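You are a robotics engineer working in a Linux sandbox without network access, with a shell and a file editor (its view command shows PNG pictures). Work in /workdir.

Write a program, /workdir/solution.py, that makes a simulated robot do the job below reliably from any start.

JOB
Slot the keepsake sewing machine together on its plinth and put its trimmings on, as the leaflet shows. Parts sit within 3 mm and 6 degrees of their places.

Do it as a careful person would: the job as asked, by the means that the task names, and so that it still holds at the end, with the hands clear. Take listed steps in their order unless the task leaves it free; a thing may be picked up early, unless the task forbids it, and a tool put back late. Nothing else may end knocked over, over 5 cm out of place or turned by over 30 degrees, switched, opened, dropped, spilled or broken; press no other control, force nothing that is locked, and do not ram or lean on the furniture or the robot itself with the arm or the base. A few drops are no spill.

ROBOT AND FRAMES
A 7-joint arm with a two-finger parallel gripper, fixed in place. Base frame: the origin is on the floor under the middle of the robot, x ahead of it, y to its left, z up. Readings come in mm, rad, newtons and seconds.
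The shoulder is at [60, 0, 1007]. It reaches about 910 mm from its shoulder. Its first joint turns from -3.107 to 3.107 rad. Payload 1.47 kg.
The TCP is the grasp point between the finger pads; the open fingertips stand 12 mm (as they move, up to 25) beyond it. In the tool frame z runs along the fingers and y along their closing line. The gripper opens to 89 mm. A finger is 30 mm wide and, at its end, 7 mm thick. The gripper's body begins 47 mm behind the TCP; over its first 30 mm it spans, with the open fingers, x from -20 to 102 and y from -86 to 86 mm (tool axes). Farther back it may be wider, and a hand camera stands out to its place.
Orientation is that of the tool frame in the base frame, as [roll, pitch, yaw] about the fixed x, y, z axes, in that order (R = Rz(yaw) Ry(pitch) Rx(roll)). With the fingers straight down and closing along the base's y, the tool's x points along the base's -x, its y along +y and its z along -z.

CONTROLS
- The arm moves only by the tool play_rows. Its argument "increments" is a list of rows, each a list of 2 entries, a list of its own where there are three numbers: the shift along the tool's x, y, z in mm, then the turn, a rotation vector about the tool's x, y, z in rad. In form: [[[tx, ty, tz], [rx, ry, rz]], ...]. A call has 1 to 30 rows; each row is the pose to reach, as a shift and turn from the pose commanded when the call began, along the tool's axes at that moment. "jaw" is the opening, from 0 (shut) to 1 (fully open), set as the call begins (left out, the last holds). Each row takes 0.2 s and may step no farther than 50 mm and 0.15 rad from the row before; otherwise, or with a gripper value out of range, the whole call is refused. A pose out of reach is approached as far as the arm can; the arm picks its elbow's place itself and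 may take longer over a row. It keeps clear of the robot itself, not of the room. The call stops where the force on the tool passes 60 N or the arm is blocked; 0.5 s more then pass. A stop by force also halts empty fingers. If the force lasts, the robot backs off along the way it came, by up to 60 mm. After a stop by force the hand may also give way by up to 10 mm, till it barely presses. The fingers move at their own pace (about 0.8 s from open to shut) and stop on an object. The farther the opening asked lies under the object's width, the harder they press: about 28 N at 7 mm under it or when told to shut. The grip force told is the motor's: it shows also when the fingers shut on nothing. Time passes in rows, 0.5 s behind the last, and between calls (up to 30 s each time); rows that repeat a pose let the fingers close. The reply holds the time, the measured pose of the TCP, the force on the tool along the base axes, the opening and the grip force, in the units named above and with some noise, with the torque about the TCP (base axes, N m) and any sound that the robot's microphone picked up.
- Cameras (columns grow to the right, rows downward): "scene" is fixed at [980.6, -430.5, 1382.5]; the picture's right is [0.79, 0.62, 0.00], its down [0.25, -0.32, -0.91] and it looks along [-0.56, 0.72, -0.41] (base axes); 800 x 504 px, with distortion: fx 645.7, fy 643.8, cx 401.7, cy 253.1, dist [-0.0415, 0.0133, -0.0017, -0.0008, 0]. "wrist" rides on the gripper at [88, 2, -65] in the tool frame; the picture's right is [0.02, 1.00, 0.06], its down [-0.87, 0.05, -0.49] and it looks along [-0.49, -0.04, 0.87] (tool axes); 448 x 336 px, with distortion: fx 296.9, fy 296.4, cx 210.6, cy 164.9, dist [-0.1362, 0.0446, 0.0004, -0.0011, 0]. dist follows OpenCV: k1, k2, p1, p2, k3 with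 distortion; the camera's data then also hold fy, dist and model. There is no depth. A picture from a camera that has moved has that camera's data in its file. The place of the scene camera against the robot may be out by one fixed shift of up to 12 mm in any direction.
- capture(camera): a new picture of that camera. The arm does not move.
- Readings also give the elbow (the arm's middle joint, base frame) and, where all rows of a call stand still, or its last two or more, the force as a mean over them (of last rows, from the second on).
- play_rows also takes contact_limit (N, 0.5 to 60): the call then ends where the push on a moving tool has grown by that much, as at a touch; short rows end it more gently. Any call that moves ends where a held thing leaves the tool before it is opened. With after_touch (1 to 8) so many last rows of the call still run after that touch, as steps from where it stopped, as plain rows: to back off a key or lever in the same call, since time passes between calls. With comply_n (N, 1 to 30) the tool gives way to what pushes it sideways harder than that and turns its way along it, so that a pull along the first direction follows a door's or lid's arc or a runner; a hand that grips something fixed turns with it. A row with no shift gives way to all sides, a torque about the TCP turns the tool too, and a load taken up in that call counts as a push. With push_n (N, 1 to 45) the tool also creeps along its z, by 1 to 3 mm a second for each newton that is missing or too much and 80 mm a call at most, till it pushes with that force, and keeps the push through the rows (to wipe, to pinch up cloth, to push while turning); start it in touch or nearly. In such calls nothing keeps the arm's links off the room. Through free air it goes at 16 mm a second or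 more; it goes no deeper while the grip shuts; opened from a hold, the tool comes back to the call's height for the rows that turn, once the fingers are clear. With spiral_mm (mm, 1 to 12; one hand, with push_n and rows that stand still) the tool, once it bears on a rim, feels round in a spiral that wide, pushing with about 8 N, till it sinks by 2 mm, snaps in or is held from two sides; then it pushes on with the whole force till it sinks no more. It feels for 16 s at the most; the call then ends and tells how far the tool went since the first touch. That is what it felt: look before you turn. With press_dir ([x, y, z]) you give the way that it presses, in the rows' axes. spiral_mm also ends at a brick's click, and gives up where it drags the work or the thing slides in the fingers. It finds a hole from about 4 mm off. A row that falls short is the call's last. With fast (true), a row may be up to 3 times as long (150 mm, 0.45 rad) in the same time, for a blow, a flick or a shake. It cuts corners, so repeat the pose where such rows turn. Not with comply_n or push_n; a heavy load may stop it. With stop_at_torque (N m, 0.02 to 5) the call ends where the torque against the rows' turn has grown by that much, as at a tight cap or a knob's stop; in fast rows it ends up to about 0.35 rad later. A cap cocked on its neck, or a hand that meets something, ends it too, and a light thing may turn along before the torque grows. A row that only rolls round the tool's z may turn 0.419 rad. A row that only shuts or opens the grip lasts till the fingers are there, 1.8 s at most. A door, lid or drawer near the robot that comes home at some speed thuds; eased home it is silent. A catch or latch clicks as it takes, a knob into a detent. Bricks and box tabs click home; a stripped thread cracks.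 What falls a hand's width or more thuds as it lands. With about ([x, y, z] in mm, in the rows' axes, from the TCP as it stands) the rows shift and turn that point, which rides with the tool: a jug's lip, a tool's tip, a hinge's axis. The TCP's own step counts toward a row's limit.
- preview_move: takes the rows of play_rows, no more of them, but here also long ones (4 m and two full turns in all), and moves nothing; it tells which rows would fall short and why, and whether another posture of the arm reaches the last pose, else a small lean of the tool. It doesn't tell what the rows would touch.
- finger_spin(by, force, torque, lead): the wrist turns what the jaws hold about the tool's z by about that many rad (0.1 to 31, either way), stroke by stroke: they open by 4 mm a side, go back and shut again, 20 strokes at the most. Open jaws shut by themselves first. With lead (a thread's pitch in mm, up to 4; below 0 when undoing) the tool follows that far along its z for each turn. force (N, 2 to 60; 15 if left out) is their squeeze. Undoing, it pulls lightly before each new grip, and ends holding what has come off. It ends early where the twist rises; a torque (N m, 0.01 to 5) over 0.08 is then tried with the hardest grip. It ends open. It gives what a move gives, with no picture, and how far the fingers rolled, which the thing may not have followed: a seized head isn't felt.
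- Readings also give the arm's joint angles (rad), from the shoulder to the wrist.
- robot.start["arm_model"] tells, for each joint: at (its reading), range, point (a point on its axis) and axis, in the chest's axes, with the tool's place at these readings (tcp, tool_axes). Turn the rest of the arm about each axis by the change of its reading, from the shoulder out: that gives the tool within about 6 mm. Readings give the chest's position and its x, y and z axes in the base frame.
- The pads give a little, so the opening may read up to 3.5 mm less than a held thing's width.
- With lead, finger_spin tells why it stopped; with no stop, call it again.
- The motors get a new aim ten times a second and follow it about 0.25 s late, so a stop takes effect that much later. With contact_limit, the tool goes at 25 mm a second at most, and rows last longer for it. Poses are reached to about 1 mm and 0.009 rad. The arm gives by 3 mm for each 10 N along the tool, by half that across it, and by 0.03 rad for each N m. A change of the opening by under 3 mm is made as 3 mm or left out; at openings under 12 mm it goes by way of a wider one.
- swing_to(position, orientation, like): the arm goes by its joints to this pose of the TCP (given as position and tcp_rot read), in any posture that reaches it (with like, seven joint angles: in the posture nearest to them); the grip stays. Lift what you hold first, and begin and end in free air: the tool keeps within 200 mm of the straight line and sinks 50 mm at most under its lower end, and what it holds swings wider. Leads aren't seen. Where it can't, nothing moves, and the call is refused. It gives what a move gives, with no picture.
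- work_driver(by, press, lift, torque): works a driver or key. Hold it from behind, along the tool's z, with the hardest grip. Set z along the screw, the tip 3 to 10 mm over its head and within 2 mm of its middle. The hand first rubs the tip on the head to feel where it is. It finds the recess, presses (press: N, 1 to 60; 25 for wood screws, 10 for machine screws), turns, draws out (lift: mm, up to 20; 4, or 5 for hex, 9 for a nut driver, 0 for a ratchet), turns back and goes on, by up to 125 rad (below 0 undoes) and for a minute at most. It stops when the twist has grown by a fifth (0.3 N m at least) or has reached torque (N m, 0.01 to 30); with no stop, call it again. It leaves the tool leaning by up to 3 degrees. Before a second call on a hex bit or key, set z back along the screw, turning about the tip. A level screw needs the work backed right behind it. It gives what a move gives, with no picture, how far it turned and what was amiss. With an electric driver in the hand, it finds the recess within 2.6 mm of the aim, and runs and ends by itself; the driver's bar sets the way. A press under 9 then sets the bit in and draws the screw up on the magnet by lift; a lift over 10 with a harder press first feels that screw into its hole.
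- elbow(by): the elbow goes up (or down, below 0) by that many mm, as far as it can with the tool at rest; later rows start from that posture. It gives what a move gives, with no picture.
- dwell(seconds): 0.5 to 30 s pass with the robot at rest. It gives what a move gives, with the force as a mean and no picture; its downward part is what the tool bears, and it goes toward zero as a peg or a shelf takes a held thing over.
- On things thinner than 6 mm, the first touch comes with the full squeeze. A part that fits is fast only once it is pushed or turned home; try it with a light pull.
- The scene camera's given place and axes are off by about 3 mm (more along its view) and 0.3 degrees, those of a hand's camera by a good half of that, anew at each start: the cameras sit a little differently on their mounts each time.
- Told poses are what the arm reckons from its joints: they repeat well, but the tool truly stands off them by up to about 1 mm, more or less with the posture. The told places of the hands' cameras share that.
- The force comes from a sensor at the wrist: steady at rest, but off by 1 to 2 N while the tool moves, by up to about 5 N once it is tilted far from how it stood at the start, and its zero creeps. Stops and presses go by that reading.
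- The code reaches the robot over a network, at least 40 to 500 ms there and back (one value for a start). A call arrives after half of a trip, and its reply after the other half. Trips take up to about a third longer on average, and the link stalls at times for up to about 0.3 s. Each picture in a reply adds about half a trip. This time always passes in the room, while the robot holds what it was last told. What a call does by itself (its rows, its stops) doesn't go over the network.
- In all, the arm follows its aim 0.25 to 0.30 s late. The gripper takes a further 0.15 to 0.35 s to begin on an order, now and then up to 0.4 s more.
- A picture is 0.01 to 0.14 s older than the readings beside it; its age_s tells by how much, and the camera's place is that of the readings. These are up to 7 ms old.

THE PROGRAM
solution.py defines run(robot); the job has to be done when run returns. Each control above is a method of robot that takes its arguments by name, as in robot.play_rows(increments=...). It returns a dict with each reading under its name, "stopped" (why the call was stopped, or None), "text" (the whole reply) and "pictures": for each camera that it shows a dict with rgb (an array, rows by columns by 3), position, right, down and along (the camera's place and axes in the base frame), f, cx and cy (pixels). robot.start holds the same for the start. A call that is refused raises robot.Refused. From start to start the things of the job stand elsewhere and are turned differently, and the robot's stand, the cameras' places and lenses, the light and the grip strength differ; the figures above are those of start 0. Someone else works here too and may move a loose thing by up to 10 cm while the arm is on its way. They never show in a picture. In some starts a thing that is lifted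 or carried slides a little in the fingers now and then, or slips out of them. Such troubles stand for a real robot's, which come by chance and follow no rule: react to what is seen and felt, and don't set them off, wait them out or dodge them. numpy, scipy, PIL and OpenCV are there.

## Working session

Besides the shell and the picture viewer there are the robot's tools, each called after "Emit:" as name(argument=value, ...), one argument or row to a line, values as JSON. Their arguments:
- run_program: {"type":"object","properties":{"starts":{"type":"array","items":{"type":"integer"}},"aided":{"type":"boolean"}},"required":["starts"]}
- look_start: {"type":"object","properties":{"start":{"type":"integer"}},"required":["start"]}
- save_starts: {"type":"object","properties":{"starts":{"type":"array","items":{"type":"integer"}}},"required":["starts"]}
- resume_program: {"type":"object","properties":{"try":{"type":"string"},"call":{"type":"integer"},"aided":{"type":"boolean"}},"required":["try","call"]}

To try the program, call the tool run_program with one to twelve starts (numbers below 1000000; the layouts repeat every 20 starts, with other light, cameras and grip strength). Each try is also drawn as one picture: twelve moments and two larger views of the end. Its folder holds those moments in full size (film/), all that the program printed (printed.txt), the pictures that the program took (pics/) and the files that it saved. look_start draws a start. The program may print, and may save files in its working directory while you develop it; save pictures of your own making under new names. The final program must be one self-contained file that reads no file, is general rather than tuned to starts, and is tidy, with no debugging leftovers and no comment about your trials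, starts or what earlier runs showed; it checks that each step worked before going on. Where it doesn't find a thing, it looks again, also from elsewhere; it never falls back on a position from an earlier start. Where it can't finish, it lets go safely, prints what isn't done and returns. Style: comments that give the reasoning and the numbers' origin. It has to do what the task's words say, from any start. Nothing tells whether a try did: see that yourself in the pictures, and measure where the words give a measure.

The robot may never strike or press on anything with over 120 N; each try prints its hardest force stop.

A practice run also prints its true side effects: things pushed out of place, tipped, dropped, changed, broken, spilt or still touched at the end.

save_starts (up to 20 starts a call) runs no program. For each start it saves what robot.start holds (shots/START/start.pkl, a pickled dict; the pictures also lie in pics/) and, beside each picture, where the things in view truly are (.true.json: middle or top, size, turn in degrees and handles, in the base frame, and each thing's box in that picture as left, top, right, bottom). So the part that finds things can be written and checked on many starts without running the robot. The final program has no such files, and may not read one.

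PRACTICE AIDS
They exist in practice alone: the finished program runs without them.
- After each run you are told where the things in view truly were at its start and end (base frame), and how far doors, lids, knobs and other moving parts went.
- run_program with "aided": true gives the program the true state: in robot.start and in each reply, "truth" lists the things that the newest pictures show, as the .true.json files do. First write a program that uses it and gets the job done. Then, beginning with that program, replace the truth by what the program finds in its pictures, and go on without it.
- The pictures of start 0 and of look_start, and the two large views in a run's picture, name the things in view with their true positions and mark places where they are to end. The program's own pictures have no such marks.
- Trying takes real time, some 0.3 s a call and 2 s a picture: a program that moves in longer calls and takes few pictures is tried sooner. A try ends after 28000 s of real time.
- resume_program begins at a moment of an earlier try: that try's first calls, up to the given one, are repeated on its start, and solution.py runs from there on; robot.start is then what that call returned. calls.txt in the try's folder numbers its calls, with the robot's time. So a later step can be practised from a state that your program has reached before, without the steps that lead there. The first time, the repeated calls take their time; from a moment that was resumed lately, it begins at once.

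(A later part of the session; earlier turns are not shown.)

```bash
cd /workdir && cat src/20_kit.py
```

```text
# -------------------------------------------------------------------- the kit
# Outlines measured in rectified close-up pictures, for a plinth of 170 x 100.  The whole kit
# shares one scale, which is measured on the plinth.  A part's origin lies where it bears on its seat.

PLATE = 4.0           # thickness of all the flat parts
BOARD = 16.0          # thickness of the plinth and of the parts stand
SLOT = 2.2            # half the width of a slot or notch


def notch(x, mouth, end):
    """Corners of a notch with its 2 x 4 lead-in, in anticlockwise order of the plate's outline."""
    way = np.sign(end - mouth)
    half = [(SLOT + 2, mouth), (SLOT, mouth + 4 * way), (SLOT, end)]
    return [(x - way * dx, z) for dx, z in half] + [(x + way * dx, z) for dx, z in half[::-1]]


def tab(x0, x1):
    return [(x0, 0), (x0, -9.5), (x0 + 1.5, -11), (x1 - 1.5, -11), (x1, -9.5), (x1, 0)]


def slot(x, y, length):
    return rectangle(x - length / 2 - 0.2, x + length / 2 + 0.2, y - SLOT, y + SLOT)


def peg(radius, foot, shoulder, tip_radius, top, x, y):
    return Turned([(radius, foot, "walnut"), (radius, shoulder, "walnut"), (tip_radius, top, "walnut"), (0, top)], x, y)


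def spool(thread):
    return [Turned([(0, 0, "dark"), (2.7, 0, "beech"), (9.1, 0, "beech"), (8.5, 2, thread),
                    (9.1, 22, "beech"), (2.7, 22, "dark"), (0, 22)])]


PLINTH = [
    Slab(rectangle(-85, 85, -50, 50), BOARD, upright(z=-BOARD / 2), "wood",
         holes=[slot(x, y, length) for x, length in ((-40, 20), (35, 34)) for y in (2, 26)] + [slot(0, -34, 28)]),
    peg(6.5, 0, 6, 2.7, 12, 60, -28), peg(2.5, 0, 7, 1, 9, -60, -28)]
SIDE = [Slab(
    outline((-62, 0), *tab(-50, -30), *tab(18, 52), (62, 0), (62, 12, 3), (56, 12, 3), (56, 56, 5), (76, 56, 4),
            (76, 76, 4), *notch(67, 76, 66), (56, 76, 3), (56, 82, 3), (34, 82), (34, 86), (32, 88), (12, 88), (10, 86),
            (10, 82), (-29.5, 82), (-32.5, 84), *notch(-46, 84, 72), (-60, 84, 3), (-60, 38, 3), (-48, 38), (-48, 21),
            (-54, 21), (-54, 17), (-44, 17), (-44, 38), (-32, 38, 3), (-32, 56, 4), (22, 56, 5), (22, 12, 5), (-62, 12, 3)),
    PLATE, ON_EDGE, "teal", "cream")]
HEAD_PLATE = [Slab(
    outline((-23, -14), *notch(-12, -14, 0), *notch(12, -14, 0), (23, -14), (23, 28, 12), (-23, 28, 12)),
    PLATE, ON_EDGE, "pink", "cream")]
WHEEL = [Slab(
    outline(*notch(-12, -18, 0)[1:], *notch(12, -18, 0)[:-1], *arc(0, 4, 26, -0.93, np.pi + 0.93)),
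    PLATE, ON_EDGE, "black", "cream",
    marks=[(arc(0, 4, 23), "gold", "black"), (arc(0, 4, 20.5), "black", "gold")])]
SIGN = [Slab(
    outline((-27, 0, 8), *tab(-14, 14), (27, 0, 8), (27, 30, 8), (-27, 30, 8)), PLATE, ON_EDGE, "red", "cream")]
DECK = [
    Slab(rectangle(-27, 27, -23, 23), PLATE, upright(z=PLATE / 2), "cream", holes=[slot(0, -12, 24), slot(0, 12, 24)]),
    peg(2, 4, 19.5, 0.7, 22, -15, 0), peg(2, 4, 19.5, 0.7, 22, 15, 0)]
THIMBLE = [Turned([(0, 0, "dark"), (7.2, 0, "silver"), (9.2, 0, "silver"), (8.4, 3, "silver"), (7.6, 18, "silver"),
                   (6.6, 20.2, None), (6.1, 21, "silver"), (0, 21)])]
PINCUSHION = [Turned([(0, 0, "dark"), (3.3, 0, "beech"), (14.5, 0, "beech"), (14.5, 12, "plush"), (15.8, 15, "plush"),
                      (14.9, 19.5, "plush"), (12.1, 23.4, "plush"), (7.8, 26.2, "plush"), (0, 27.5)])]
STAND = [Slab(rectangle(-80, 80, -100, 100), BOARD, upright(z=-BOARD / 2), "grey")]
REST = [Slab(rectangle(-40, 40, -8.3, 8.3), 13, upright(), "grey")]
LEAFLET_PROFILE = outline((0, 0), (170, 0), (170, 315), (140, 315))     # it leans back by 24 degrees

# Turns that leave a part looking the same.
ONE_WAY = [np.eye(4)]
TWO_WAYS = [np.eye(4), HALF_TURN]
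ANY_WAY = [upright(yaw=k * np.pi / 12) for k in range(24)]
EITHER_END = ANY_WAY + [turn @ pose((0, 0, 22), (0, np.pi, 0)) for turn in ANY_WAY]

# Where a part can be pinched: the point (x, z) between the pads, whether they close across the
# part's faces or along its x axis, and its width there.  The first pinch is the best.
FACES, ENDS = 0.0, np.pi / 2
Pinch = namedtuple("Pinch", "x z way width")
Kind = namedtuple("Kind", "solids colour twins pinches slots", defaults=[()])      # slots: its places in the stand
KINDS = {
    "side": Kind(SIDE, "teal", ONE_WAY, [Pinch(14, 69, FACES, PLATE), Pinch(39, 34, ENDS, 34), Pinch(42, 69, FACES, PLATE),
                                         Pinch(-30, 69, FACES, PLATE)], [(0, 78, 0), (0, 28, 0)]),
    "head plate": Kind(HEAD_PLATE, "pink", TWO_WAYS, [Pinch(0, 22, FACES, PLATE), Pinch(0, 7, ENDS, 46)], [(-44, -25, 2), (42, -25, 2)]),
    "hand wheel": Kind(WHEEL, "gold", TWO_WAYS, [Pinch(0, 26, FACES, PLATE), Pinch(0, 4, ENDS, 52)], [(-44, -25, 6), (42, -25, 6)]),
    "heart sign": Kind(SIGN, "red", TWO_WAYS, [Pinch(0, 16, ENDS, 54), Pinch(0, 22, FACES, PLATE)], [(0, -78, 0)]),
    "spool deck": Kind(DECK, "cream", TWO_WAYS, [Pinch(0, 14, ENDS, 34), Pinch(0, 2, ENDS, 54)]),
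    "yellow spool": Kind(spool("yellow"), "yellow", EITHER_END, [Pinch(0, 13, FACES, 18)]),
    "purple spool": Kind(spool("purple"), "purple", EITHER_END, [Pinch(0, 13, FACES, 18)]),
    "thimble": Kind(THIMBLE, "silver", ANY_WAY, [Pinch(0, 12, FACES, 17.5)]),
    "pincushion": Kind(PINCUSHION, "plush", ANY_WAY, [Pinch(0, 13, FACES, 31.5)]),
}

# The leaflet's steps 2 to 7 (step 1 is the plinth itself): the part, its seat on the plinth as
# (x, y, z, yaw), and how far above its seat it first meets its slot, notch or pin.
STEPS = [
    ("side", (0, 26, 0, 0), 11),
    ("side", (0, 2, 0, 0), 11),
    ("head plate", (-46, 14, 72, np.pi / 2), 26),
    ("hand wheel", (67, 14, 66, np.pi / 2), 28),
    ("spool deck", (22, 14, 82, 0), 6),
    ("yellow spool", (7, 14, 86, 0), 18),
    ("purple spool", (37, 14, 86, 0), 18),
    ("thimble", (60, -28, 0, 0), 12),
    ("pincushion", (-60, -28, 0, 0), 9),
    ("heart sign", (0, -34, 0, 0), 11),
]


class Part(Body):
    def __init__(self, name, seat, entry):
        self.kind, self.seat, self.entry = KINDS[name], seat, entry
        super().__init__(name, self.kind.solids, colour=self.kind.colour)
```

```bash
cd /workdir && cat src/25_sight.py src/27_search.py
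```

```text
# ---------------------------------------------------------------------- sight

# Tints as (log R/G, log B/G), less that of the blue table: this takes out shadows and colour cast.
# Colours that are not listed (dark, black, walnut) are told by being darker than their surroundings.
TINTS = {"table": (0, 0), "grey": (0.11, -0.11), "silver": (0.12, -0.15), "cream": (0.19, -0.27), "wood": (0.3, -0.42),
         "beech": (0.29, -0.41), "gold": (0.33, -0.75), "yellow": (0.32, -1.4), "teal": (-0.45, -0.09),
         "red": (0.98, -0.14), "pink": (0.62, 0), "plush": (0.71, 0.06), "purple": (0.41, 0.41)}
FLAT = (5, 5, 0.3, 0.003, 0.003, 0.1)        # leeway of a pose (shift, turn) for a thing that stands on a known level
FREE = (8, 8, 8, 0.25, 0.25, 0.25)
FIXED = (0, 0, 0, 0, 0, 0)


def camera_pose(picture):
    axes = np.array([picture["right"], picture["down"], picture["along"]]).T
    return pose(picture["position"], Rotation.from_matrix(axes).as_rotvec())


def tint_of(picture):
    logs = np.log(cv2.GaussianBlur(picture["rgb"].astype(np.float32), (0, 0), 0.7) + 6)
    return logs[..., ::2] - logs[..., 1:2], logs.mean(axis=2)


def compressed(tint):
    """Strong tints vary far more than pale ones; on this scale they vary by 0.2 (grey) to 0.5 (red)."""
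    tint = np.asarray(tint, np.float32)
    return unit(tint) * np.arcsinh(norm(tint, axis=-1, keepdims=True) / 0.1)


def sample(image, pixels):
    pixels = pixels.astype(np.float32)
    return cv2.remap(image, pixels[..., 0], pixels[..., 1], cv2.INTER_LINEAR, borderMode=cv2.BORDER_REPLICATE)


class Camera:
    """What is learnt about a camera: the table's tint in it, and the error of its told pose."""

    def __init__(self, picture, on_hand):
        self.fix, self.on_hand = np.eye(4), on_hand
        tint, brightness = tint_of(picture)
        tint = tint[brightness > np.log(70)]
        counts, *bins = np.histogram2d(*tint.T, bins=100, range=[(-0.5, 0.5)] * 2)
        counts = ndimage.gaussian_filter(counts, 1)
        peaks = np.argwhere((counts == ndimage.maximum_filter(counts, 5)) & (counts > 0.001 * len(tint)))
        bluest = max(bins[0][peaks] + 0.005, key=lambda peak: peak[1] - peak[0])
        self.table_tint = np.median(tint[norm(tint - bluest, axis=1) < 0.03], axis=0)


class View:
    """One picture, with the hand as it stood then."""

    def __init__(self, camera, picture, hand):
        self.camera, self.told, self.hand = camera, camera_pose(picture), hand
        self.focal, self.centre = np.array([picture["f"], picture["fy"]]), np.array([picture["cx"], picture["cy"]])
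        self.lens = picture["dist"]
        tint, self.brightness = tint_of(picture)
        self.tint = compressed(tint - camera.table_tint)
        self.size = np.array(self.brightness.shape[::-1])
        # Edges are located in channels that are linear in RGB, where blur does not shift them.
        red, green, blue = cv2.split(cv2.GaussianBlur(picture["rgb"].astype(np.float32), (0, 0), 0.6))
        self.channels = cv2.merge([(red + green + blue) / 3, 1.5 * (red - green), 1.5 * (blue - green)])
        self.maps = {}

    @property
    def pose(self):
        return self.told @ self.camera.fix

    @property
    def eye(self):
        return self.pose[:3, 3]

    def pixel_size(self, point):
        return norm(point - self.eye) / self.focal[0]

    def project(self, points):
        local = apply(inv(self.pose), points)
        x, y = np.moveaxis(np.clip(local[..., :2] / np.maximum(local[..., 2:], 1), -1.4, 1.4), -1, 0)
        k1, k2, p1, p2, k3 = self.lens
        r2 = x * x + y * y
        gain = 1 + r2 * (k1 + r2 * (k2 + r2 * k3))
        return self.centre + self.focal * np.stack([x * gain + 2 * p1 * x * y + p2 * (r2 + 2 * x * x),
                                                    y * gain + 2 * p2 * x * y + p1 * (r2 + 2 * y * y)], axis=-1)

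    def frames(self, pixels):
        return np.all((pixels > 3) & (pixels < self.size - 4), axis=-1)

    def sees(self, points, things):
        seen = self.frames(self.project(points))
        for thing, margin in {self.hand: 1.0, **dict.fromkeys(things, -0.3)}.items():
            seen[seen] = ~thing.hides(points[seen], self.eye, margin)
        return seen

    def likeness(self, colour):
        """How well each pixel fits a colour, from 0 to 1."""
        if colour not in self.maps:
            if colour in TINTS:
                tint = compressed(TINTS[colour])
                miss = np.sum((self.tint - tint) ** 2, axis=2) / max(0.75, 0.6 * norm(tint) - 0.4) ** 2
                self.maps[colour] = 1 / (1 + miss) ** 2
            else:
                self.maps[colour] = 1 - np.exp(self.brightness - cv2.dilate(self.brightness, np.ones((13, 13))))
        return self.maps[colour]

    def edges(self, bodies, spacing):
        """Points on the bodies' edges, about `spacing` pixels apart, with directions and colours."""
        runs = []
        for body in bodies:
            step = 2 ** (round(2 * np.log2(spacing * self.pixel_size(body.middle))) / 2)
            runs += [(apply(place, points), along @ place[:3, :3].T, np.tile([left, right or ""], (len(points), 1)))
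                     for solid, place in body.placed()
                     for points, along, left, right in solid.edges(apply(inv(place), self.eye), step) if left]
        return [np.vstack(column) for column in zip(*runs)]

    def leftward(self, points, along):
        return unit(self.project(points + 0.1 * along) - self.project(points))[..., ::-1] * (1, -1)

    def agreement(self, left, right, colours):
        """How well the picture shows each edge's two colours at pixels (edges x tries x 2) on its two sides."""
        own, other = np.ones((2, 2, *left.shape[:2]), np.float32)
        for side, (here, there) in enumerate([(left, right), (right, left)]):
            for colour in set(colours[:, side]) - {""}:
                rows = colours[:, side] == colour
                own[side, rows], other[side, rows] = (sample(self.likeness(colour), at[rows]) for at in (here, there))
        return np.clip((own - other).sum(axis=0) + 0.4 * own[0] * own[1], 0, 1)


class Matches:
    """The visible model edges in a view, each with the picture's edges that lie across it."""

    def __init__(self, view, bodies, others, reach):
        points, along, colours = view.edges(bodies, 3)
        seen = view.sees(points, [*bodies, *others])
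        self.view, self.points = view, points[seen]
        self.pixels, self.normals = view.project(self.points), view.leftward(self.points, along[seen])
        self.offsets = self.weights = np.zeros((0, 1))
        if not seen.any():
            return
        steps = np.arange(-reach - 1.5, reach + 1.6, 0.5)
        normals = self.normals[:, None]
        lines = self.pixels[:, None] + steps[:, None] * normals
        strips = [sample(view.channels, lines + k * normals[..., ::-1] * (1, -1)) for k in (-1, 0, 1)]
        profile = np.mean(strips, axis=0)
        across = norm(profile[:, 4:] + profile[:, 3:-1] - profile[:, 1:-3] - profile[:, :-4], axis=2) / 3
        aslant = norm(strips[2] - strips[0], axis=2)[:, 3:-3] / 2
        before, peak, after = across[:, :-2], across[:, 1:-1], across[:, 2:]
        self.offsets = steps[3:-3] + np.clip(0.25 * (after - before) / np.maximum(2 * peak - before - after, 1e-6), -0.25, 0.25)
        faint = 1.5 + 0.012 * profile[:, 3:-3, 0]         # slope of grain and of soft shadows, in grey levels a pixel
        strength = (peak >= before) * (peak > after) * peak ** 2 / (peak ** 2 + 3 * aslant ** 2 + faint ** 2)
        fitting = view.agreement(lines[:, 3:-3] + 1.8 * normals, lines[:, 3:-3] - 1.8 * normals, colours[seen])
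        self.weights = strength * np.sqrt(fitting)

    def misses(self, points, blur):
        """For the points as they now lie: how far off the likeliest edge is, in pixels, and how sure that is."""
        gaps = self.offsets - np.sum((self.view.project(points) - self.pixels) * self.normals, axis=1)[:, None]
        weights = self.weights * np.exp(-0.5 * (gaps / blur) ** 2)
        best = np.arange(len(gaps)), weights.argmax(axis=1)
        return gaps[best], weights[best]


def refine(bodies, views, others, leeway, growth=0.0, cameras=None, reach=5, axes=np.eye(3)):
    """Move the bodies as one till their edges meet the pictures' edges (robust Gauss-Newton).

    `leeway` (along `axes`), `growth` and the leeways in `cameras` are the expected errors of the
    bodies' pose, of their scale and of the cameras' poses.  `reach` is the first search width in pixels.
    """
    cameras = cameras or {}
    spread = np.concatenate([leeway, [growth], *cameras.values()])
    total = np.zeros(len(spread))
    for blur in (reach / 2, reach / 3, 1.2, 0.8):
        matches = [Matches(view, bodies, others, 2 * blur + 1) for view in views]
        in_model = [apply(inv(bodies[0].pose), m.points) / bodies[0].scale for m in matches]
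        # The fingers tie the hand's camera to the hand, also along the tool, which turning the hand cannot.
        fingers = [Matches(view, [view.hand], [], 2 * blur + 1) for view in views if view.camera in cameras and view.camera.on_hand]
        for _ in range(4):
            pivot = bodies[0].middle
            normal, pull = np.eye(len(spread)), -total
            for match, model_points in itertools.zip_longest(matches + fingers, in_model):
                view, points = match.view, match.points if match in fingers else bodies[0].point(model_points)
                misses, weights = match.misses(points, blur)
                nudged = view.project(points + 0.01 * np.eye(3)[:, None]) - view.project(points)
                slope = np.sum(nudged * match.normals, axis=2).T / 0.01
                columns = [slope @ axes, np.cross(points - pivot, slope) @ axes,
                           np.sum(slope * (points - bodies[0].pose[:3, 3]), axis=1, keepdims=True)]
                for camera in cameras:
                    frame = -view.pose[:3, :3] * (camera is view.camera)
                    columns += [slope @ frame, np.cross(points - view.eye, slope) @ frame]
                jacobian = np.hstack(columns) * spread
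                jacobian[:, :7] *= match in matches
                weighted = jacobian.T * weights / blur ** 2
                normal, pull = normal + weighted @ jacobian, pull + weighted @ misses
            step = np.linalg.solve(normal, pull)
            total, step = total + step, step * spread
            motion = pose(axes @ step[:3]) @ about(pivot, axes @ step[3:6])
            for body in bodies:
                body.pose, body.scale = motion @ body.pose, body.scale * (1 + step[6])
            for camera, change in zip(cameras, step[7:].reshape(-1, 6)):
                camera.fix = camera.fix @ pose(change[:3], change[3:])


def support(bodies, views, others):
    """The share of the bodies' visible edges that the pictures bear out; 0 if hardly any are visible."""
    matches = [Matches(view, bodies, others, 2) for view in views]
    weights = np.concatenate([match.misses(match.points, 0.9)[1] for match in matches])
    return weights.sum() / (len(weights) + 10)

# ------------------------------------------------------------- finding things

CELL = 3.0            # grid of the overhead maps


def grid(centre, reach):
    steps = np.arange(-reach, reach, CELL)
    return np.stack(np.meshgrid(steps, steps, 0.0), axis=-1)[:, :, 0] + centre


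def overhead(views, colour, points):
    """For each view: the colour's likeness at the points, and which of them are in the picture."""
    pixels = [view.project(points) for view in views]
    framed = np.array([view.frames(at) for view, at in zip(views, pixels)])
    return framed * [sample(view.likeness(colour), at) for view, at in zip(views, pixels)], framed


def blobs(body, views, others, centre, reach, heights, count):
    """The places that look most like a patch of the body's colour and size from all the views."""
    points = np.array([grid((*centre[:2], height), reach) for height in heights])
    width = 0.3 * body.radius / CELL
    response = []
    for layer in points:
        likeness, framed = overhead(views, body.colour, layer)
        mean = likeness.sum(axis=0) / (framed.sum(axis=0) + 0.5)
        response.append(cv2.GaussianBlur(mean, (0, 0), width) - cv2.GaussianBlur(mean, (0, 0), 2.5 * width))
    response = np.array(response)
    peaks = (response == ndimage.maximum_filter(response, (5, 9, 9))) & (response > 0.1 * response.max())
    spots = points[peaks][np.argsort(-response[peaks])]
    return spots[np.any([view.sees(spots, others) for view in views], axis=0)][:count]


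def attitudes(body, tilts, step):
    """Each of the tilts at headings that move the body's rim by `step` mm from one to the next."""
    headings = np.linspace(0, 2 * np.pi, int(2 * np.pi * body.radius / step), endpoint=False)
    return [upright(yaw=yaw) @ tilt for tilt in tilts for yaw in headings[:1 if body.round and abs(tilt[2, 2]) > 0.999 else None]]


def best_shift(body, views, shifts, step):
    """The body at that one of the shifts where its outline agrees best with the colours, and how well."""
    total, count = np.zeros(len(shifts)), 0
    for view in views:
        middle, size = view.project(body.middle), view.pixel_size(body.middle)
        if view.frames(middle):
            points, along, colours = view.edges([body], 1.5 * step / size)
            at = view.project(points)[:, None] + view.project(body.middle + shifts) - middle
            aside = view.leftward(points, along)[:, None] * max(1.5, 0.6 * step / size)
            total, count = total + view.agreement(at + aside, at - aside, colours).sum(axis=0), count + len(points)
    return total.max() / (count + 20), body.at(pose(shifts[total.argmax()]) @ body.pose)


def best_fit(guesses, views, others, leeway, **options):
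    """Refine each guess; returns the one that is borne out best, and its support."""
    for guess in guesses:
        refine([guess], views, others, leeway, **options)
    return max(((guess, support([guess], views, others)) for guess in guesses), key=lambda fit: fit[1], default=(None, 0))


def search(body, views, others, spots, tilts, leeway, level=None):
    """Try the body in all attitudes round the spots, resting on the level if one is given."""
    step = np.clip(0.1 * body.radius, 2, 6)
    across = step * np.arange(-4, 5)
    shifts = np.array(list(itertools.product(across, across, across[::2] if level is None else [0])))
    guesses = []
    for attitude in attitudes(body, tilts, 1.5 * step):
        turned = body.at(attitude)
        for spot in spots:
            shift = spot - turned.middle
            if level is not None:
                shift[2] = level - turned.lowest
            guesses.append(best_shift(turned.at(pose(shift) @ attitude), views, shifts, step))
    guesses.sort(key=lambda guess: -guess[0])
    return best_fit([guess for _, guess in guesses[:8 + len(tilts) // 4]], views, others, leeway)


def find_leaflet(views, level, near, bearing):
    """The leaflet, as the longest straight border of the table behind the plinth; it is only kept clear of."""
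    points = grid((*near[:2], level), 480)
    table = overhead(views, "table", points)[0].max(axis=0).astype(np.float32)
    middle = len(table) // 2
    lines = []
    for yaw in bearing - np.pi / 2 + np.arange(-0.7, 0.7, 0.01):
        turned = cv2.warpAffine(table, cv2.getRotationMatrix2D((middle, middle), np.degrees(yaw), 1), table.shape) > 0.5
        behind = ndimage.maximum_filter1d(turned, 21, axis=0, origin=-10)
        border = (turned[:-2] & ~behind[2:])[middle:middle + 100, middle - 80:middle + 80]
        lines.append((border.sum(axis=1).max(), yaw, middle + 1 + border.sum(axis=1).argmax(), turned))
    length, yaw, row, turned = max(lines, key=lambda line: line[0])
    if length * CELL < 120:
        return None
    # It ends where the table shows again just behind its foot.
    stretches = ndimage.label(~turned[row + 3])[0]
    left, right = (np.flatnonzero(stretches == np.bincount(stretches, turned[row - 2])[1:].argmax() + 1)[[0, -1]] - middle) * CELL
    place = upright(*near[:2], level, yaw) @ upright((left + right) / 2, (row - middle) * CELL)
    return Body("leaflet", [Slab(LEAFLET_PROFILE, right - left + 2 * CELL, ACROSS)], place)
```

```bash
cd /workdir && cat src/30_arm.py src/40_bench.py
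```

```text
# ------------------------------------------------------------ the arm and hand

WIDEST = 89.0

# The hand as traced in the cameras' pictures: its body in the tool frame, a finger from the middle of its pad's tip.
PALM = [Slab(outline((-20, -47), (-38, -150), (-38, -300), (38, -300), (38, -150), (30, -47)), 100, ON_EDGE),
        Slab(rectangle(-57, -30, -120, -80), 32, ON_EDGE)]
FINGER = [Slab(outline((-15, -38), (15, -38), (15, 0, 3), (-15, 0, 3)), 7, upright(y=3.7) @ ON_EDGE, "black"),
          Slab(rectangle(-10, 10, -38, -9), 6, upright(y=10) @ ON_EDGE)]


class Setback(Exception):
    """A step did not work out; the text says how."""


def fingertip(gap):
    """How far the tips stand beyond the TCP: they swing on 55 mm links, from 12 (open) to 25."""
    return 12 + np.sqrt(55 ** 2 - (gap / 2 - 9) ** 2) - 42


@lru_cache(maxsize=None)
def fingers(gap):
    half, tip = gap / 2, fingertip(gap)
    knuckle = np.array([52 + 0.78 * half, -41 - 0.55 * half])
    links = outline((half + 1, tip - 38), (min(half + 1, 15), -47), (45, -85), knuckle - (0, 9), knuckle, (half + 17, tip - 38))
    one = [solid.moved(upright(0, half, tip)) for solid in FINGER] + [Slab(links, 30, ACROSS)]
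    return one + [solid.moved(HALF_TURN) for solid in one]


class Arm:
    """The robot's moves, its reach and the shape of its hand."""

    def __init__(self, robot):
        self.robot, self.state = robot, robot.start
        self.model = robot.start["arm_model"]
        self.chest = np.array(robot.start["chest position"])
        self.shoulder = self.chest + self.model["point"][0]
        self.home = self.pose
        self.mount = inv(self.pose) @ camera_pose(robot.start["pictures"]["wrist"])
        camera = apply(self.mount, (0, 0, -15))[::2]
        self.bracket = [Slab(rectangle(-15, 15, -15, 15), 30, self.mount @ upright(z=-15)),
                        Slab(outline((35, -116), (35, -128), camera - (0, 6), camera + (0, 6)), 14, ON_EDGE)]

    @property
    def pose(self):
        return pose(self.state["position"], Rotation.from_euler("xyz", self.state["tcp_rot"]).as_rotvec())

    @property
    def gap(self):
        return self.state["finger_gap"]

    @lru_cache(maxsize=None)
    def hand(self, gap):
        """The hand in the tool frame, at an opening in whole mm."""
        return Body("hand", PALM + self.bracket + fingers(gap), np.eye(4))

    @lru_cache(maxsize=None)
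    def skin(self, gap):
        return np.vstack([apply(solid.place, solid.skin(7 if solid in PALM else 4)) for solid in self.hand(gap).solids])

    def joints_for(self, target):
        """Joint angles that reach the pose with the elbow on top, or None."""
        points, axes = np.array(self.model["point"]) + self.chest, np.array(self.model["axis"])
        tool = pose(self.chest + self.model["tcp"], Rotation.from_matrix(np.array(self.model["tool_axes"]).T).as_rotvec())
        bearing = self.bearing(target[:3, 3])
        angles = np.array([bearing, 0.3, 0, 1.8, 0, 1.0, wrap(bearing - yaw_of(target))])
        for _ in range(30):
            moved, lines = np.eye(4), []
            for point, axis, change in zip(points, axes, angles - self.model["at"]):
                lines.append((apply(moved, point), moved[:3, :3] @ axis))
                moved = moved @ about(point, axis * change)
            reached = moved @ tool
            error = np.r_[target[:3, 3] - reached[:3, 3], 300 * turn_of(target @ inv(reached))]
            if norm(error) < 1:
                angles[6] = wrap(angles[6])
                return angles
            jacobian = np.array([np.r_[np.cross(axis, reached[:3, 3] - point), 300 * axis] for point, axis in lines]).T
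            jacobian[:, 2] = 0
            step = np.linalg.solve(jacobian.T @ jacobian + 100 * np.eye(7), jacobian.T @ error)
            angles += step * min(1, 0.4 / np.abs(step).max())
        return None

    def strain(self, target):
        """0 for an easy pose; grows near the ends of the elbow and last joint and near a straight wrist."""
        angles = self.joints_for(target)
        if angles is None:
            return np.inf
        excess = np.array([abs(angles[6]) - 2.8, 0.35 - angles[5], angles[3] - 2.8, 0.75 - angles[3], abs(angles[4]) - 1.2])
        return float(np.maximum(excess, 0) @ (4, 10, 10, 10, 3))

    def bearing(self, point):
        return np.arctan2(point[1] - self.shoulder[1], point[0] - self.shoulder[0])

    def winding(self, target):
        """The turn about the vertical that leads to the target without running the last joint into its stop."""
        turn = wrap(yaw_of(target) - yaw_of(self.pose))
        angles = self.joints_for(target)
        if angles is None:
            return turn
        expected = self.state["joint angles"][6] + self.bearing(target[:3, 3]) - self.bearing(self.pose[:3, 3]) - turn
        expected += wrap(angles[6] - expected)
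        # The joint ends at 3.05, and a swing of the elbow adds a little.
        return turn if abs(expected) < 3.17 else turn + expected - angles[6]

    @staticmethod
    def course(start, target, step, turn=None, turn_step=0.12):
        """Evenly spaced poses that end at the target."""
        if turn is None:
            turn = wrap(yaw_of(target) - yaw_of(start))
        rest = turn_of(inv(upright(yaw=turn) @ start) @ target)
        shift = target[:3, 3] - start[:3, 3]
        count = int(max(norm(shift) / step, (abs(turn) + norm(rest)) / turn_step)) + 1
        poses = []
        for share in np.arange(1, count + 1) / count:
            poses.append(upright(yaw=turn * share) @ start @ pose(turn=rest * share))
            poses[-1][:3, 3] = start[:3, 3] + shift * share
        return poses

    def play(self, poses, **options):
        """Go through the poses; returns why the robot stopped, or None.

        Rows are reckoned from the measured pose, so each move takes out the lag that the last one left.
        """
        for first in range(0, len(poses), 24):       # 24 rows turn by less than half a turn
            steps = [inv(self.pose) @ place for place in poses[first:first + 24]]
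            try:
                self.state = self.robot.play_rows(increments=[[step[:3, 3].tolist(), turn_of(step).tolist()] for step in steps], **options)
            except self.robot.Refused as refusal:
                return str(refusal)
            if self.state["stopped"]:
                return self.state["stopped"]
        return None

    def go(self, stations, step):
        """Move through free air by way of the stations, `step` mm a row."""
        fine = [place for start, end in zip([self.pose, *stations], stations) for place in self.course(start, end, step / 8, None, 0.02)]
        rows = [self.pose]
        for place, following in zip(fine, fine[1:]):
            ahead = inv(rows[-1]) @ following
            if norm(ahead[:3, 3]) > step or norm(turn_of(ahead)) > 0.125:
                rows.append(place)
        if stopped := self.play(rows[1:] + fine[-1:]):
            raise Setback(stopped)
        if norm(self.pose[:3, 3] - stations[-1][:3, 3]) > 6:
            raise Setback("the arm fell short")

    def feel(self, target, force):
        """Move slowly till the push has grown by `force`; True if it did."""
        stopped = self.play(self.course(self.pose, target, 2.5), contact_limit=force)
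        if stopped and "force" not in stopped:
            raise Setback(stopped)
        return bool(stopped)

    def settle(self):
        """The arm creeps on by a millimetre after a move, which a picture's age would turn into an error."""
        self.state = self.robot.dwell(seconds=0.5)

    def lift_elbow(self):
        """The arm lets its elbow wander sideways as the hand turns, till the first joint runs out."""
        if abs(self.state["joint angles"][2]) > 0.6:
            self.state = self.robot.elbow(by=200)

    def set_gap(self, gap):
        self.play([self.pose], jaw=float(np.clip(gap / WIDEST, 0, 1)))

# ---------------------------------------------- the table and what stands on it

TABLE_HEIGHT = 740.0      # an ordinary table; only the first search begins there
FOUND = 0.22              # support of a true match; bare table or another thing gives under 0.15
HEADROOM = 14.0           # kept over everything on the way


def lying(part):
    """The tilts in which a part comes to rest on a flat top."""
    if part.round:
        return [pose(turn=(0, angle, 0)) for angle in (0, np.pi / 2, np.pi)]
    # Upside down, the deck rests on one edge and its pins: atan(18 / 23) short of half a turn.
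    angle = np.pi / 2 if part.kind.slots else np.pi - 0.66
    return [pose(turn=(way * angle, 0, 0)) for way in (0, 1, -1)]


def leaning(part):
    """Tilts in steps of about 0.35 rad, for a part that leans on something."""
    return [pose(turn=(0, tilt, 0)) @ upright(yaw=spin) for tilt in np.linspace(0, np.pi, 11)
            for spin in np.linspace(0, 2 * np.pi / len(part.kind.twins), 1 + int(18 * np.sin(tilt) / len(part.kind.twins)), endpoint=False)]


class Bench:
    """Knows where things are, keeps that up to date, and moves the hand about over them."""

    def __init__(self, robot):
        self.robot, self.arm = robot, Arm(robot)
        self.cameras = {name: Camera(picture, name == "wrist") for name, picture in robot.start["pictures"].items()}
        self.level = TABLE_HEIGHT
        self.plinth = Body("plinth", PLINTH, scale=0.96, colour="wood")
        self.stand, self.rest = Body("parts stand", STAND, colour="grey"), Body("rest", REST, colour="grey")
        self.leaflet = self.bare = None
        self.parts = [Part(*step) for step in STEPS]
        self.machine = [self.plinth]          # and the parts that sit in their places

    def things(self, *but):
        return [thing for thing in [self.plinth, self.stand, self.rest, self.leaflet, *self.parts]
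                if thing and thing.pose is not None and thing not in but]

    def view(self, name, picture):
        return View(self.cameras[name], picture, self.arm.hand(round(self.arm.gap)).at(self.arm.pose))

    def look(self, name="wrist"):
        self.arm.settle()
        return self.view(name, self.robot.capture(camera=name)["pictures"][name])

    # ......................................................... getting about

    def terrain(self, *but):
        """A function that tells how far points must rise to keep their headroom, also sideways."""
        heights = np.full((800, 800), self.level, np.float32)

        def cells(points):
            return tuple((points[:, :2] / CELL + 400.5).astype(int).clip(0, 799).T)

        for thing in self.things(*but):
            skin = thing.skin()
            np.maximum.at(heights, cells(skin), skin[:, 2])
        heights = cv2.dilate(heights, cv2.getStructuringElement(cv2.MORPH_ELLIPSE, (9, 9))) + HEADROOM
        return lambda points: (heights[cells(points)] - points[:, 2]).max()

    def travel(self, target, load=None):
        """Take the hand, and the part in it, to the target or as low over it as is free all round.

        The way follows the terrain, so that a part is never carried higher than need be.
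        """
        arm, start = self.arm, self.arm.pose
        points = arm.skin(round(arm.gap))
        if load:
            points = np.vstack([points, apply(inv(start), load.skin())])
        rise = self.terrain(load)
        course = [start] + arm.course(start, target, 10, arm.winding(target), 0.06)
        needed = np.array([place[2, 3] + rise(apply(place, points)) for place in course])
        lowest = min(start[2, 3], target[2, 3]) if load else [place[2, 3] for place in course]
        needed = np.maximum(ndimage.maximum_filter1d(needed, 3), lowest)
        needed[[0, -1]] = np.maximum(needed[[0, -1]], (start[2, 3], target[2, 3]))
        needed = np.minimum(np.maximum.accumulate(needed), np.maximum.accumulate(needed[::-1])[::-1])
        arm.go([raised(place, height - place[2, 3]) for place, height in zip(course, needed)], 20 if load else 35)
        arm.lift_elbow()

    def viewpoint(self, point, heading, distance, lean=0.0):
        """The hand's pose that sets its camera on the point, from `heading` off the arm's bearing."""
        hand = hand_pose((0, 0, 0), self.arm.bearing(point) + heading, lean)
        hand[:3, 3] = point - apply(hand @ self.arm.mount, (0, -0.1 * distance, distance))      # above the fingers in the picture
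        return hand

    def look_from(self, place):
        self.travel(place)
        return self.look()

    def look_round(self, thing, count, distance=200, load=None):
        """Pictures of a thing from the free sides on which least of it is hidden."""
        skin, rise, options = thing.skin(6), self.terrain(load), []
        for heading, lean in itertools.product(np.linspace(-2.5, 2.5, 11), (0.15, -0.3)):
            hand = self.viewpoint(thing.middle, heading, distance, lean)
            hand = hand @ pose(-self.arm.mount[:3, 2] * max(0, 1.3 * rise(apply(hand, self.arm.skin(round(self.arm.gap))))))
            eye = (hand @ self.arm.mount)[:3, 3]
            hidden = np.any([other.hides(skin, eye, 0) for other in self.things(thing, load)] or [0], axis=0).mean()
            options.append((3 * hidden + self.arm.strain(hand) + norm(eye - thing.middle) / 150, hand, unit(eye - thing.middle)))
        views = []
        for _ in range(count):
            _, hand, side = min(options, key=lambda option: option[0] + 0.15 * abs(self.arm.winding(option[1])))
            self.travel(hand, load)
            views.append(self.look())
            options = [(cost + 3 * max(0, 0.7 - norm(other - side)), place, other) for cost, place, other in options]
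        return views

    def sweep(self, bearing, turns, heading):
        """Pictures from high up, along an arc through the middle of the arm's reach."""
        points = [apply(upright(*self.arm.shoulder[:2], self.level, bearing + turn), (530, 0, 0)) for turn in turns]
        return [self.look_from(self.viewpoint(point, heading, 400)) for point in points]

    # ......................................................... the first look

    def survey(self):
        """Find everything, and measure the kit's scale, the table's height and the cameras' errors."""
        plinth, wrist, scene = self.plinth, self.cameras["wrist"], self.cameras["scene"]
        unsure = (8, 8, 8, 0.003, 0.003, 0.1)
        first = [self.view(*picture) for picture in self.robot.start["pictures"].items()]
        spots = blobs(plinth, first, [], self.arm.shoulder, 800, [self.level + BOARD], 3)
        for spot in spots:
            bearing = self.arm.bearing(spot)
            views = self.sweep(bearing, (0.65, 0.25, -0.15, -0.55), 2.0)
            found, share = search(plinth, views, [], blobs(plinth, views, [], spot, 400, [self.level + BOARD], 2), ONE_WAY, unsure)
            if share > 1.5 * FOUND:
                break
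        else:
            raise Setback("the plinth is nowhere to be seen")
        plinth.pose, self.level = found.pose, found.lowest
        self.find_leaflet(views)
        # Seen from all sides, the plinth shows up the camera's error.  At 260 mm the fingers clear the stand's plates.
        close = [self.viewpoint(plinth.middle, heading, 260, lean) for heading, lean in ((2.2, 0), (0.8, -0.4), (-0.8, -0.4), (-2.2, 0))]
        views += [self.look_from(raised(hand, max(0, self.level + 150 - hand[2, 3]))) for hand in close]
        views += self.sweep(bearing, (-0.35, 0.45), -2.0)
        for reach in (10, 4):
            refine([plinth], views, [], unsure, 0.03, {wrist: (2, 2, 3, 0.004, 0.004, 0.004)}, reach)
        plinth.pose = upright(*plinth.pose[:3, 3], yaw_of(plinth.pose))
        self.level = plinth.lowest
        self.find_leaflet(views)
        for thing in [self.stand, self.rest, *self.parts]:
            thing.scale = plinth.scale
        self.find_stand(views)
        self.find_loose(views)
        points = grid((*plinth.middle[:2], self.level), 400)
        self.bare = points, ndimage.binary_fill_holes(overhead(views, "table", points)[0].max(axis=0) > 0.7)

        overview = self.look("scene")
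        shifts = np.array(list(itertools.product(np.arange(-20, 21, 2), np.arange(-20, 21, 2), [0]))) @ overview.pose[:3, :3].T
        scene.fix = pose((plinth.middle - best_shift(plinth, [overview], shifts, 4)[1].middle) @ overview.pose[:3, :3])
        refine(self.things(self.leaflet, self.rest), [overview], [], FIXED, 0, {scene: (5, 5, 10, 0.006, 0.006, 0.006)})

    def find_leaflet(self, views):
        self.leaflet = find_leaflet(views, self.level, self.plinth.middle, self.arm.bearing(self.plinth.middle))

    def find_stand(self, views):
        """The grey stand is found by way of a teal side in it; then each plate is tried in each slot that takes it."""
        side, stand, others = self.parts[0], self.stand, self.things()
        top = self.plinth.pose[2, 3]
        spots = blobs(side, views, others, self.plinth.middle, 500, [top + 45], 2)
        found, share = search(side, views, others, spots, ONE_WAY, FLAT, top + side.low[2] * side.scale)
        if share < FOUND:
            return
        guesses = [stand.at(found.pose @ way @ pose(-stand.scale * np.array(slot))) for way in TWO_WAYS for slot in side.kind.slots]
        stand.pose = best_fit(guesses, views, others + [found], FLAT)[0].pose
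        for part in self.parts:
            found, share = best_fit([part.at(place) for place in self.free_slots(part)], views, self.things(), FLAT)
            if share > FOUND:
                part.pose = found.pose

    def free_slots(self, part):
        places = [self.stand.frame(*slot) @ way for slot in part.kind.slots for way in TWO_WAYS if self.stand.pose is not None]
        return [place for place in places if all(norm(other.pose[:3, 3] - place[:3, 3]) > 20 for other in self.things(part))]

    def find_loose(self, views):
        """The small things that stand on the table; the deck may also lie on the rest."""
        for thing in [part for part in self.parts if not part.kind.slots] + [self.rest]:
            if thing.pose is None:
                others = self.things()
                spots = blobs(thing, views, others, self.plinth.middle, 450, [self.level + 15], 10)
                tilts = [np.eye(4), ON_EDGE] if thing is self.rest else ONE_WAY
                leeway = (FREE,) if thing.solids is DECK else (FLAT, self.level)
                found, share = search(thing, views, others, spots, tilts, *leeway)
                if share > FOUND:
                    thing.pose = self.rested(found)

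    # ......................................................... keeping track

    def rested(self, thing):
        """The thing's pose, laid true where it all but lies flat on the table or a board."""
        axis = np.abs(thing.pose[2, :3]).argmax()
        turn = np.cross(thing.pose[:3, axis] * np.sign(thing.pose[2, axis]), UP)
        if norm(turn) > (0.15 if thing.round else 0.05):
            return thing.pose
        flat = thing.at(about(thing.middle, turn) @ thing.pose)
        gap = min((level - flat.lowest for level in (self.level, self.plinth.pose[2, 3])), key=abs)
        return raised(flat.pose, gap) if abs(gap) < 2.5 else thing.pose

    def track(self, thing, views):
        """Correct a thing's pose from new pictures; False if it is not there."""
        standing = tilt_of(thing.pose) < 0.03
        found, share = best_fit([thing.at(thing.pose)], views, self.things(thing), FLAT if standing else FREE)
        if share > FOUND:
            thing.pose = found.pose if standing else self.rested(found)
        return share > FOUND

    def track_machine(self, views):
        """The plinth is loose and gives way a little at each part; False if it is not there."""
        twins, others = [body.at(body.pose) for body in self.machine], self.things(*self.machine)
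        refine(twins, views, others, (5, 5, 0.02, 0, 0, 0.1), reach=10)
        there = support(twins, views, others) > FOUND
        if there:
            self.move_machine(twins[0].pose)
        return there

    def move_machine(self, place):
        motion = place @ inv(self.plinth.pose)
        for body in self.machine:
            body.pose = motion @ body.pose

    def find_machine(self, views):
        """Look for the plinth and what is on it, as one thing, round where it was."""
        plinth, others = self.plinth, self.things(*self.machine)
        solids = PLINTH + [solid.moved(upright(*part.seat)) for part in self.machine[1:] for solid in part.solids]
        whole = Body("machine", solids, plinth.pose, plinth.scale)
        spots = blobs(plinth, views, others, plinth.middle, 250, [plinth.pose[2, 3]], 1)
        spots = [spot + (x, y, 0) for spot in spots for x in (-20, 20) for y in (-20, 20)]
        found, share = search(whole, views, others, spots, ONE_WAY, FLAT, self.level)
        if share < FOUND:
            raise Setback("the plinth is nowhere to be seen")
        self.move_machine(found.pose)

    def take_stock(self):
        """After a surprise: look over the whole table again.  Returns the pictures."""
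        views = self.sweep(self.arm.bearing(self.plinth.middle), (-0.45, 0, 0.45), 2.0 * np.sign(-self.arm.state["joint angles"][6]))
        views += self.look_round(self.plinth, 2, 330)
        if not self.track_machine(views):
            self.find_machine(views)
        for thing in self.things(self.leaflet, *self.machine):
            if not self.track(thing, views):
                thing.pose = None
        return views

    def free_spot(self, part):
        """A bare, roomy place on the table near the part."""
        points, bare = self.bare
        bare = bare.copy()
        for thing in self.things(part):
            for height in (8, 40):
                bare[bare] = thing.distance(points[bare] + height * UP) > 2
        room = ndimage.distance_transform_edt(bare) * CELL
        reach = norm(points[..., :2] - self.arm.shoulder[:2], axis=2)
        merit = np.minimum(room, part.radius + 45) - 0.05 * norm(points - part.middle, axis=2) - 0.5 * np.maximum(reach - 620, 0)
        return Body("table", REST, pose(points.reshape(-1, 3)[merit.argmax()]))

    def hunt(self, part, views):
        """Find a part that may lie anywhere and anyhow: first from afar, then from close by."""
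        others = self.things()
        spots = blobs(part, views, others, self.plinth.middle, 480, self.level + np.arange(5, 130, 12), 12)
        for _ in range(4):
            guess, _ = search(part, views, others, spots, lying(part), FREE)
            if guess is None:
                break
            spot = spots[norm(spots - guess.middle, axis=1).argmin()]
            part.pose = guess.pose            # to be kept clear of meanwhile
            close = self.look_round(part, 3, 170 + part.radius)
            part.pose = None
            near = [guess.middle, *blobs(part, close, others, spot, 60, self.level + np.arange(5, 130, 8), 1)]
            found, share = max(search(part, close, others, near, lying(part), FREE),
                               search(part, close, others, near[-1:], leaning(part), FREE), key=lambda fit: fit[1])
            if share > FOUND:
                part.pose = self.rested(found)
                return
            spots = spots[norm(spots[:, :2] - spot[:2], axis=1) > 25]
        raise Setback(f"the {part.name} is nowhere to be seen")
```

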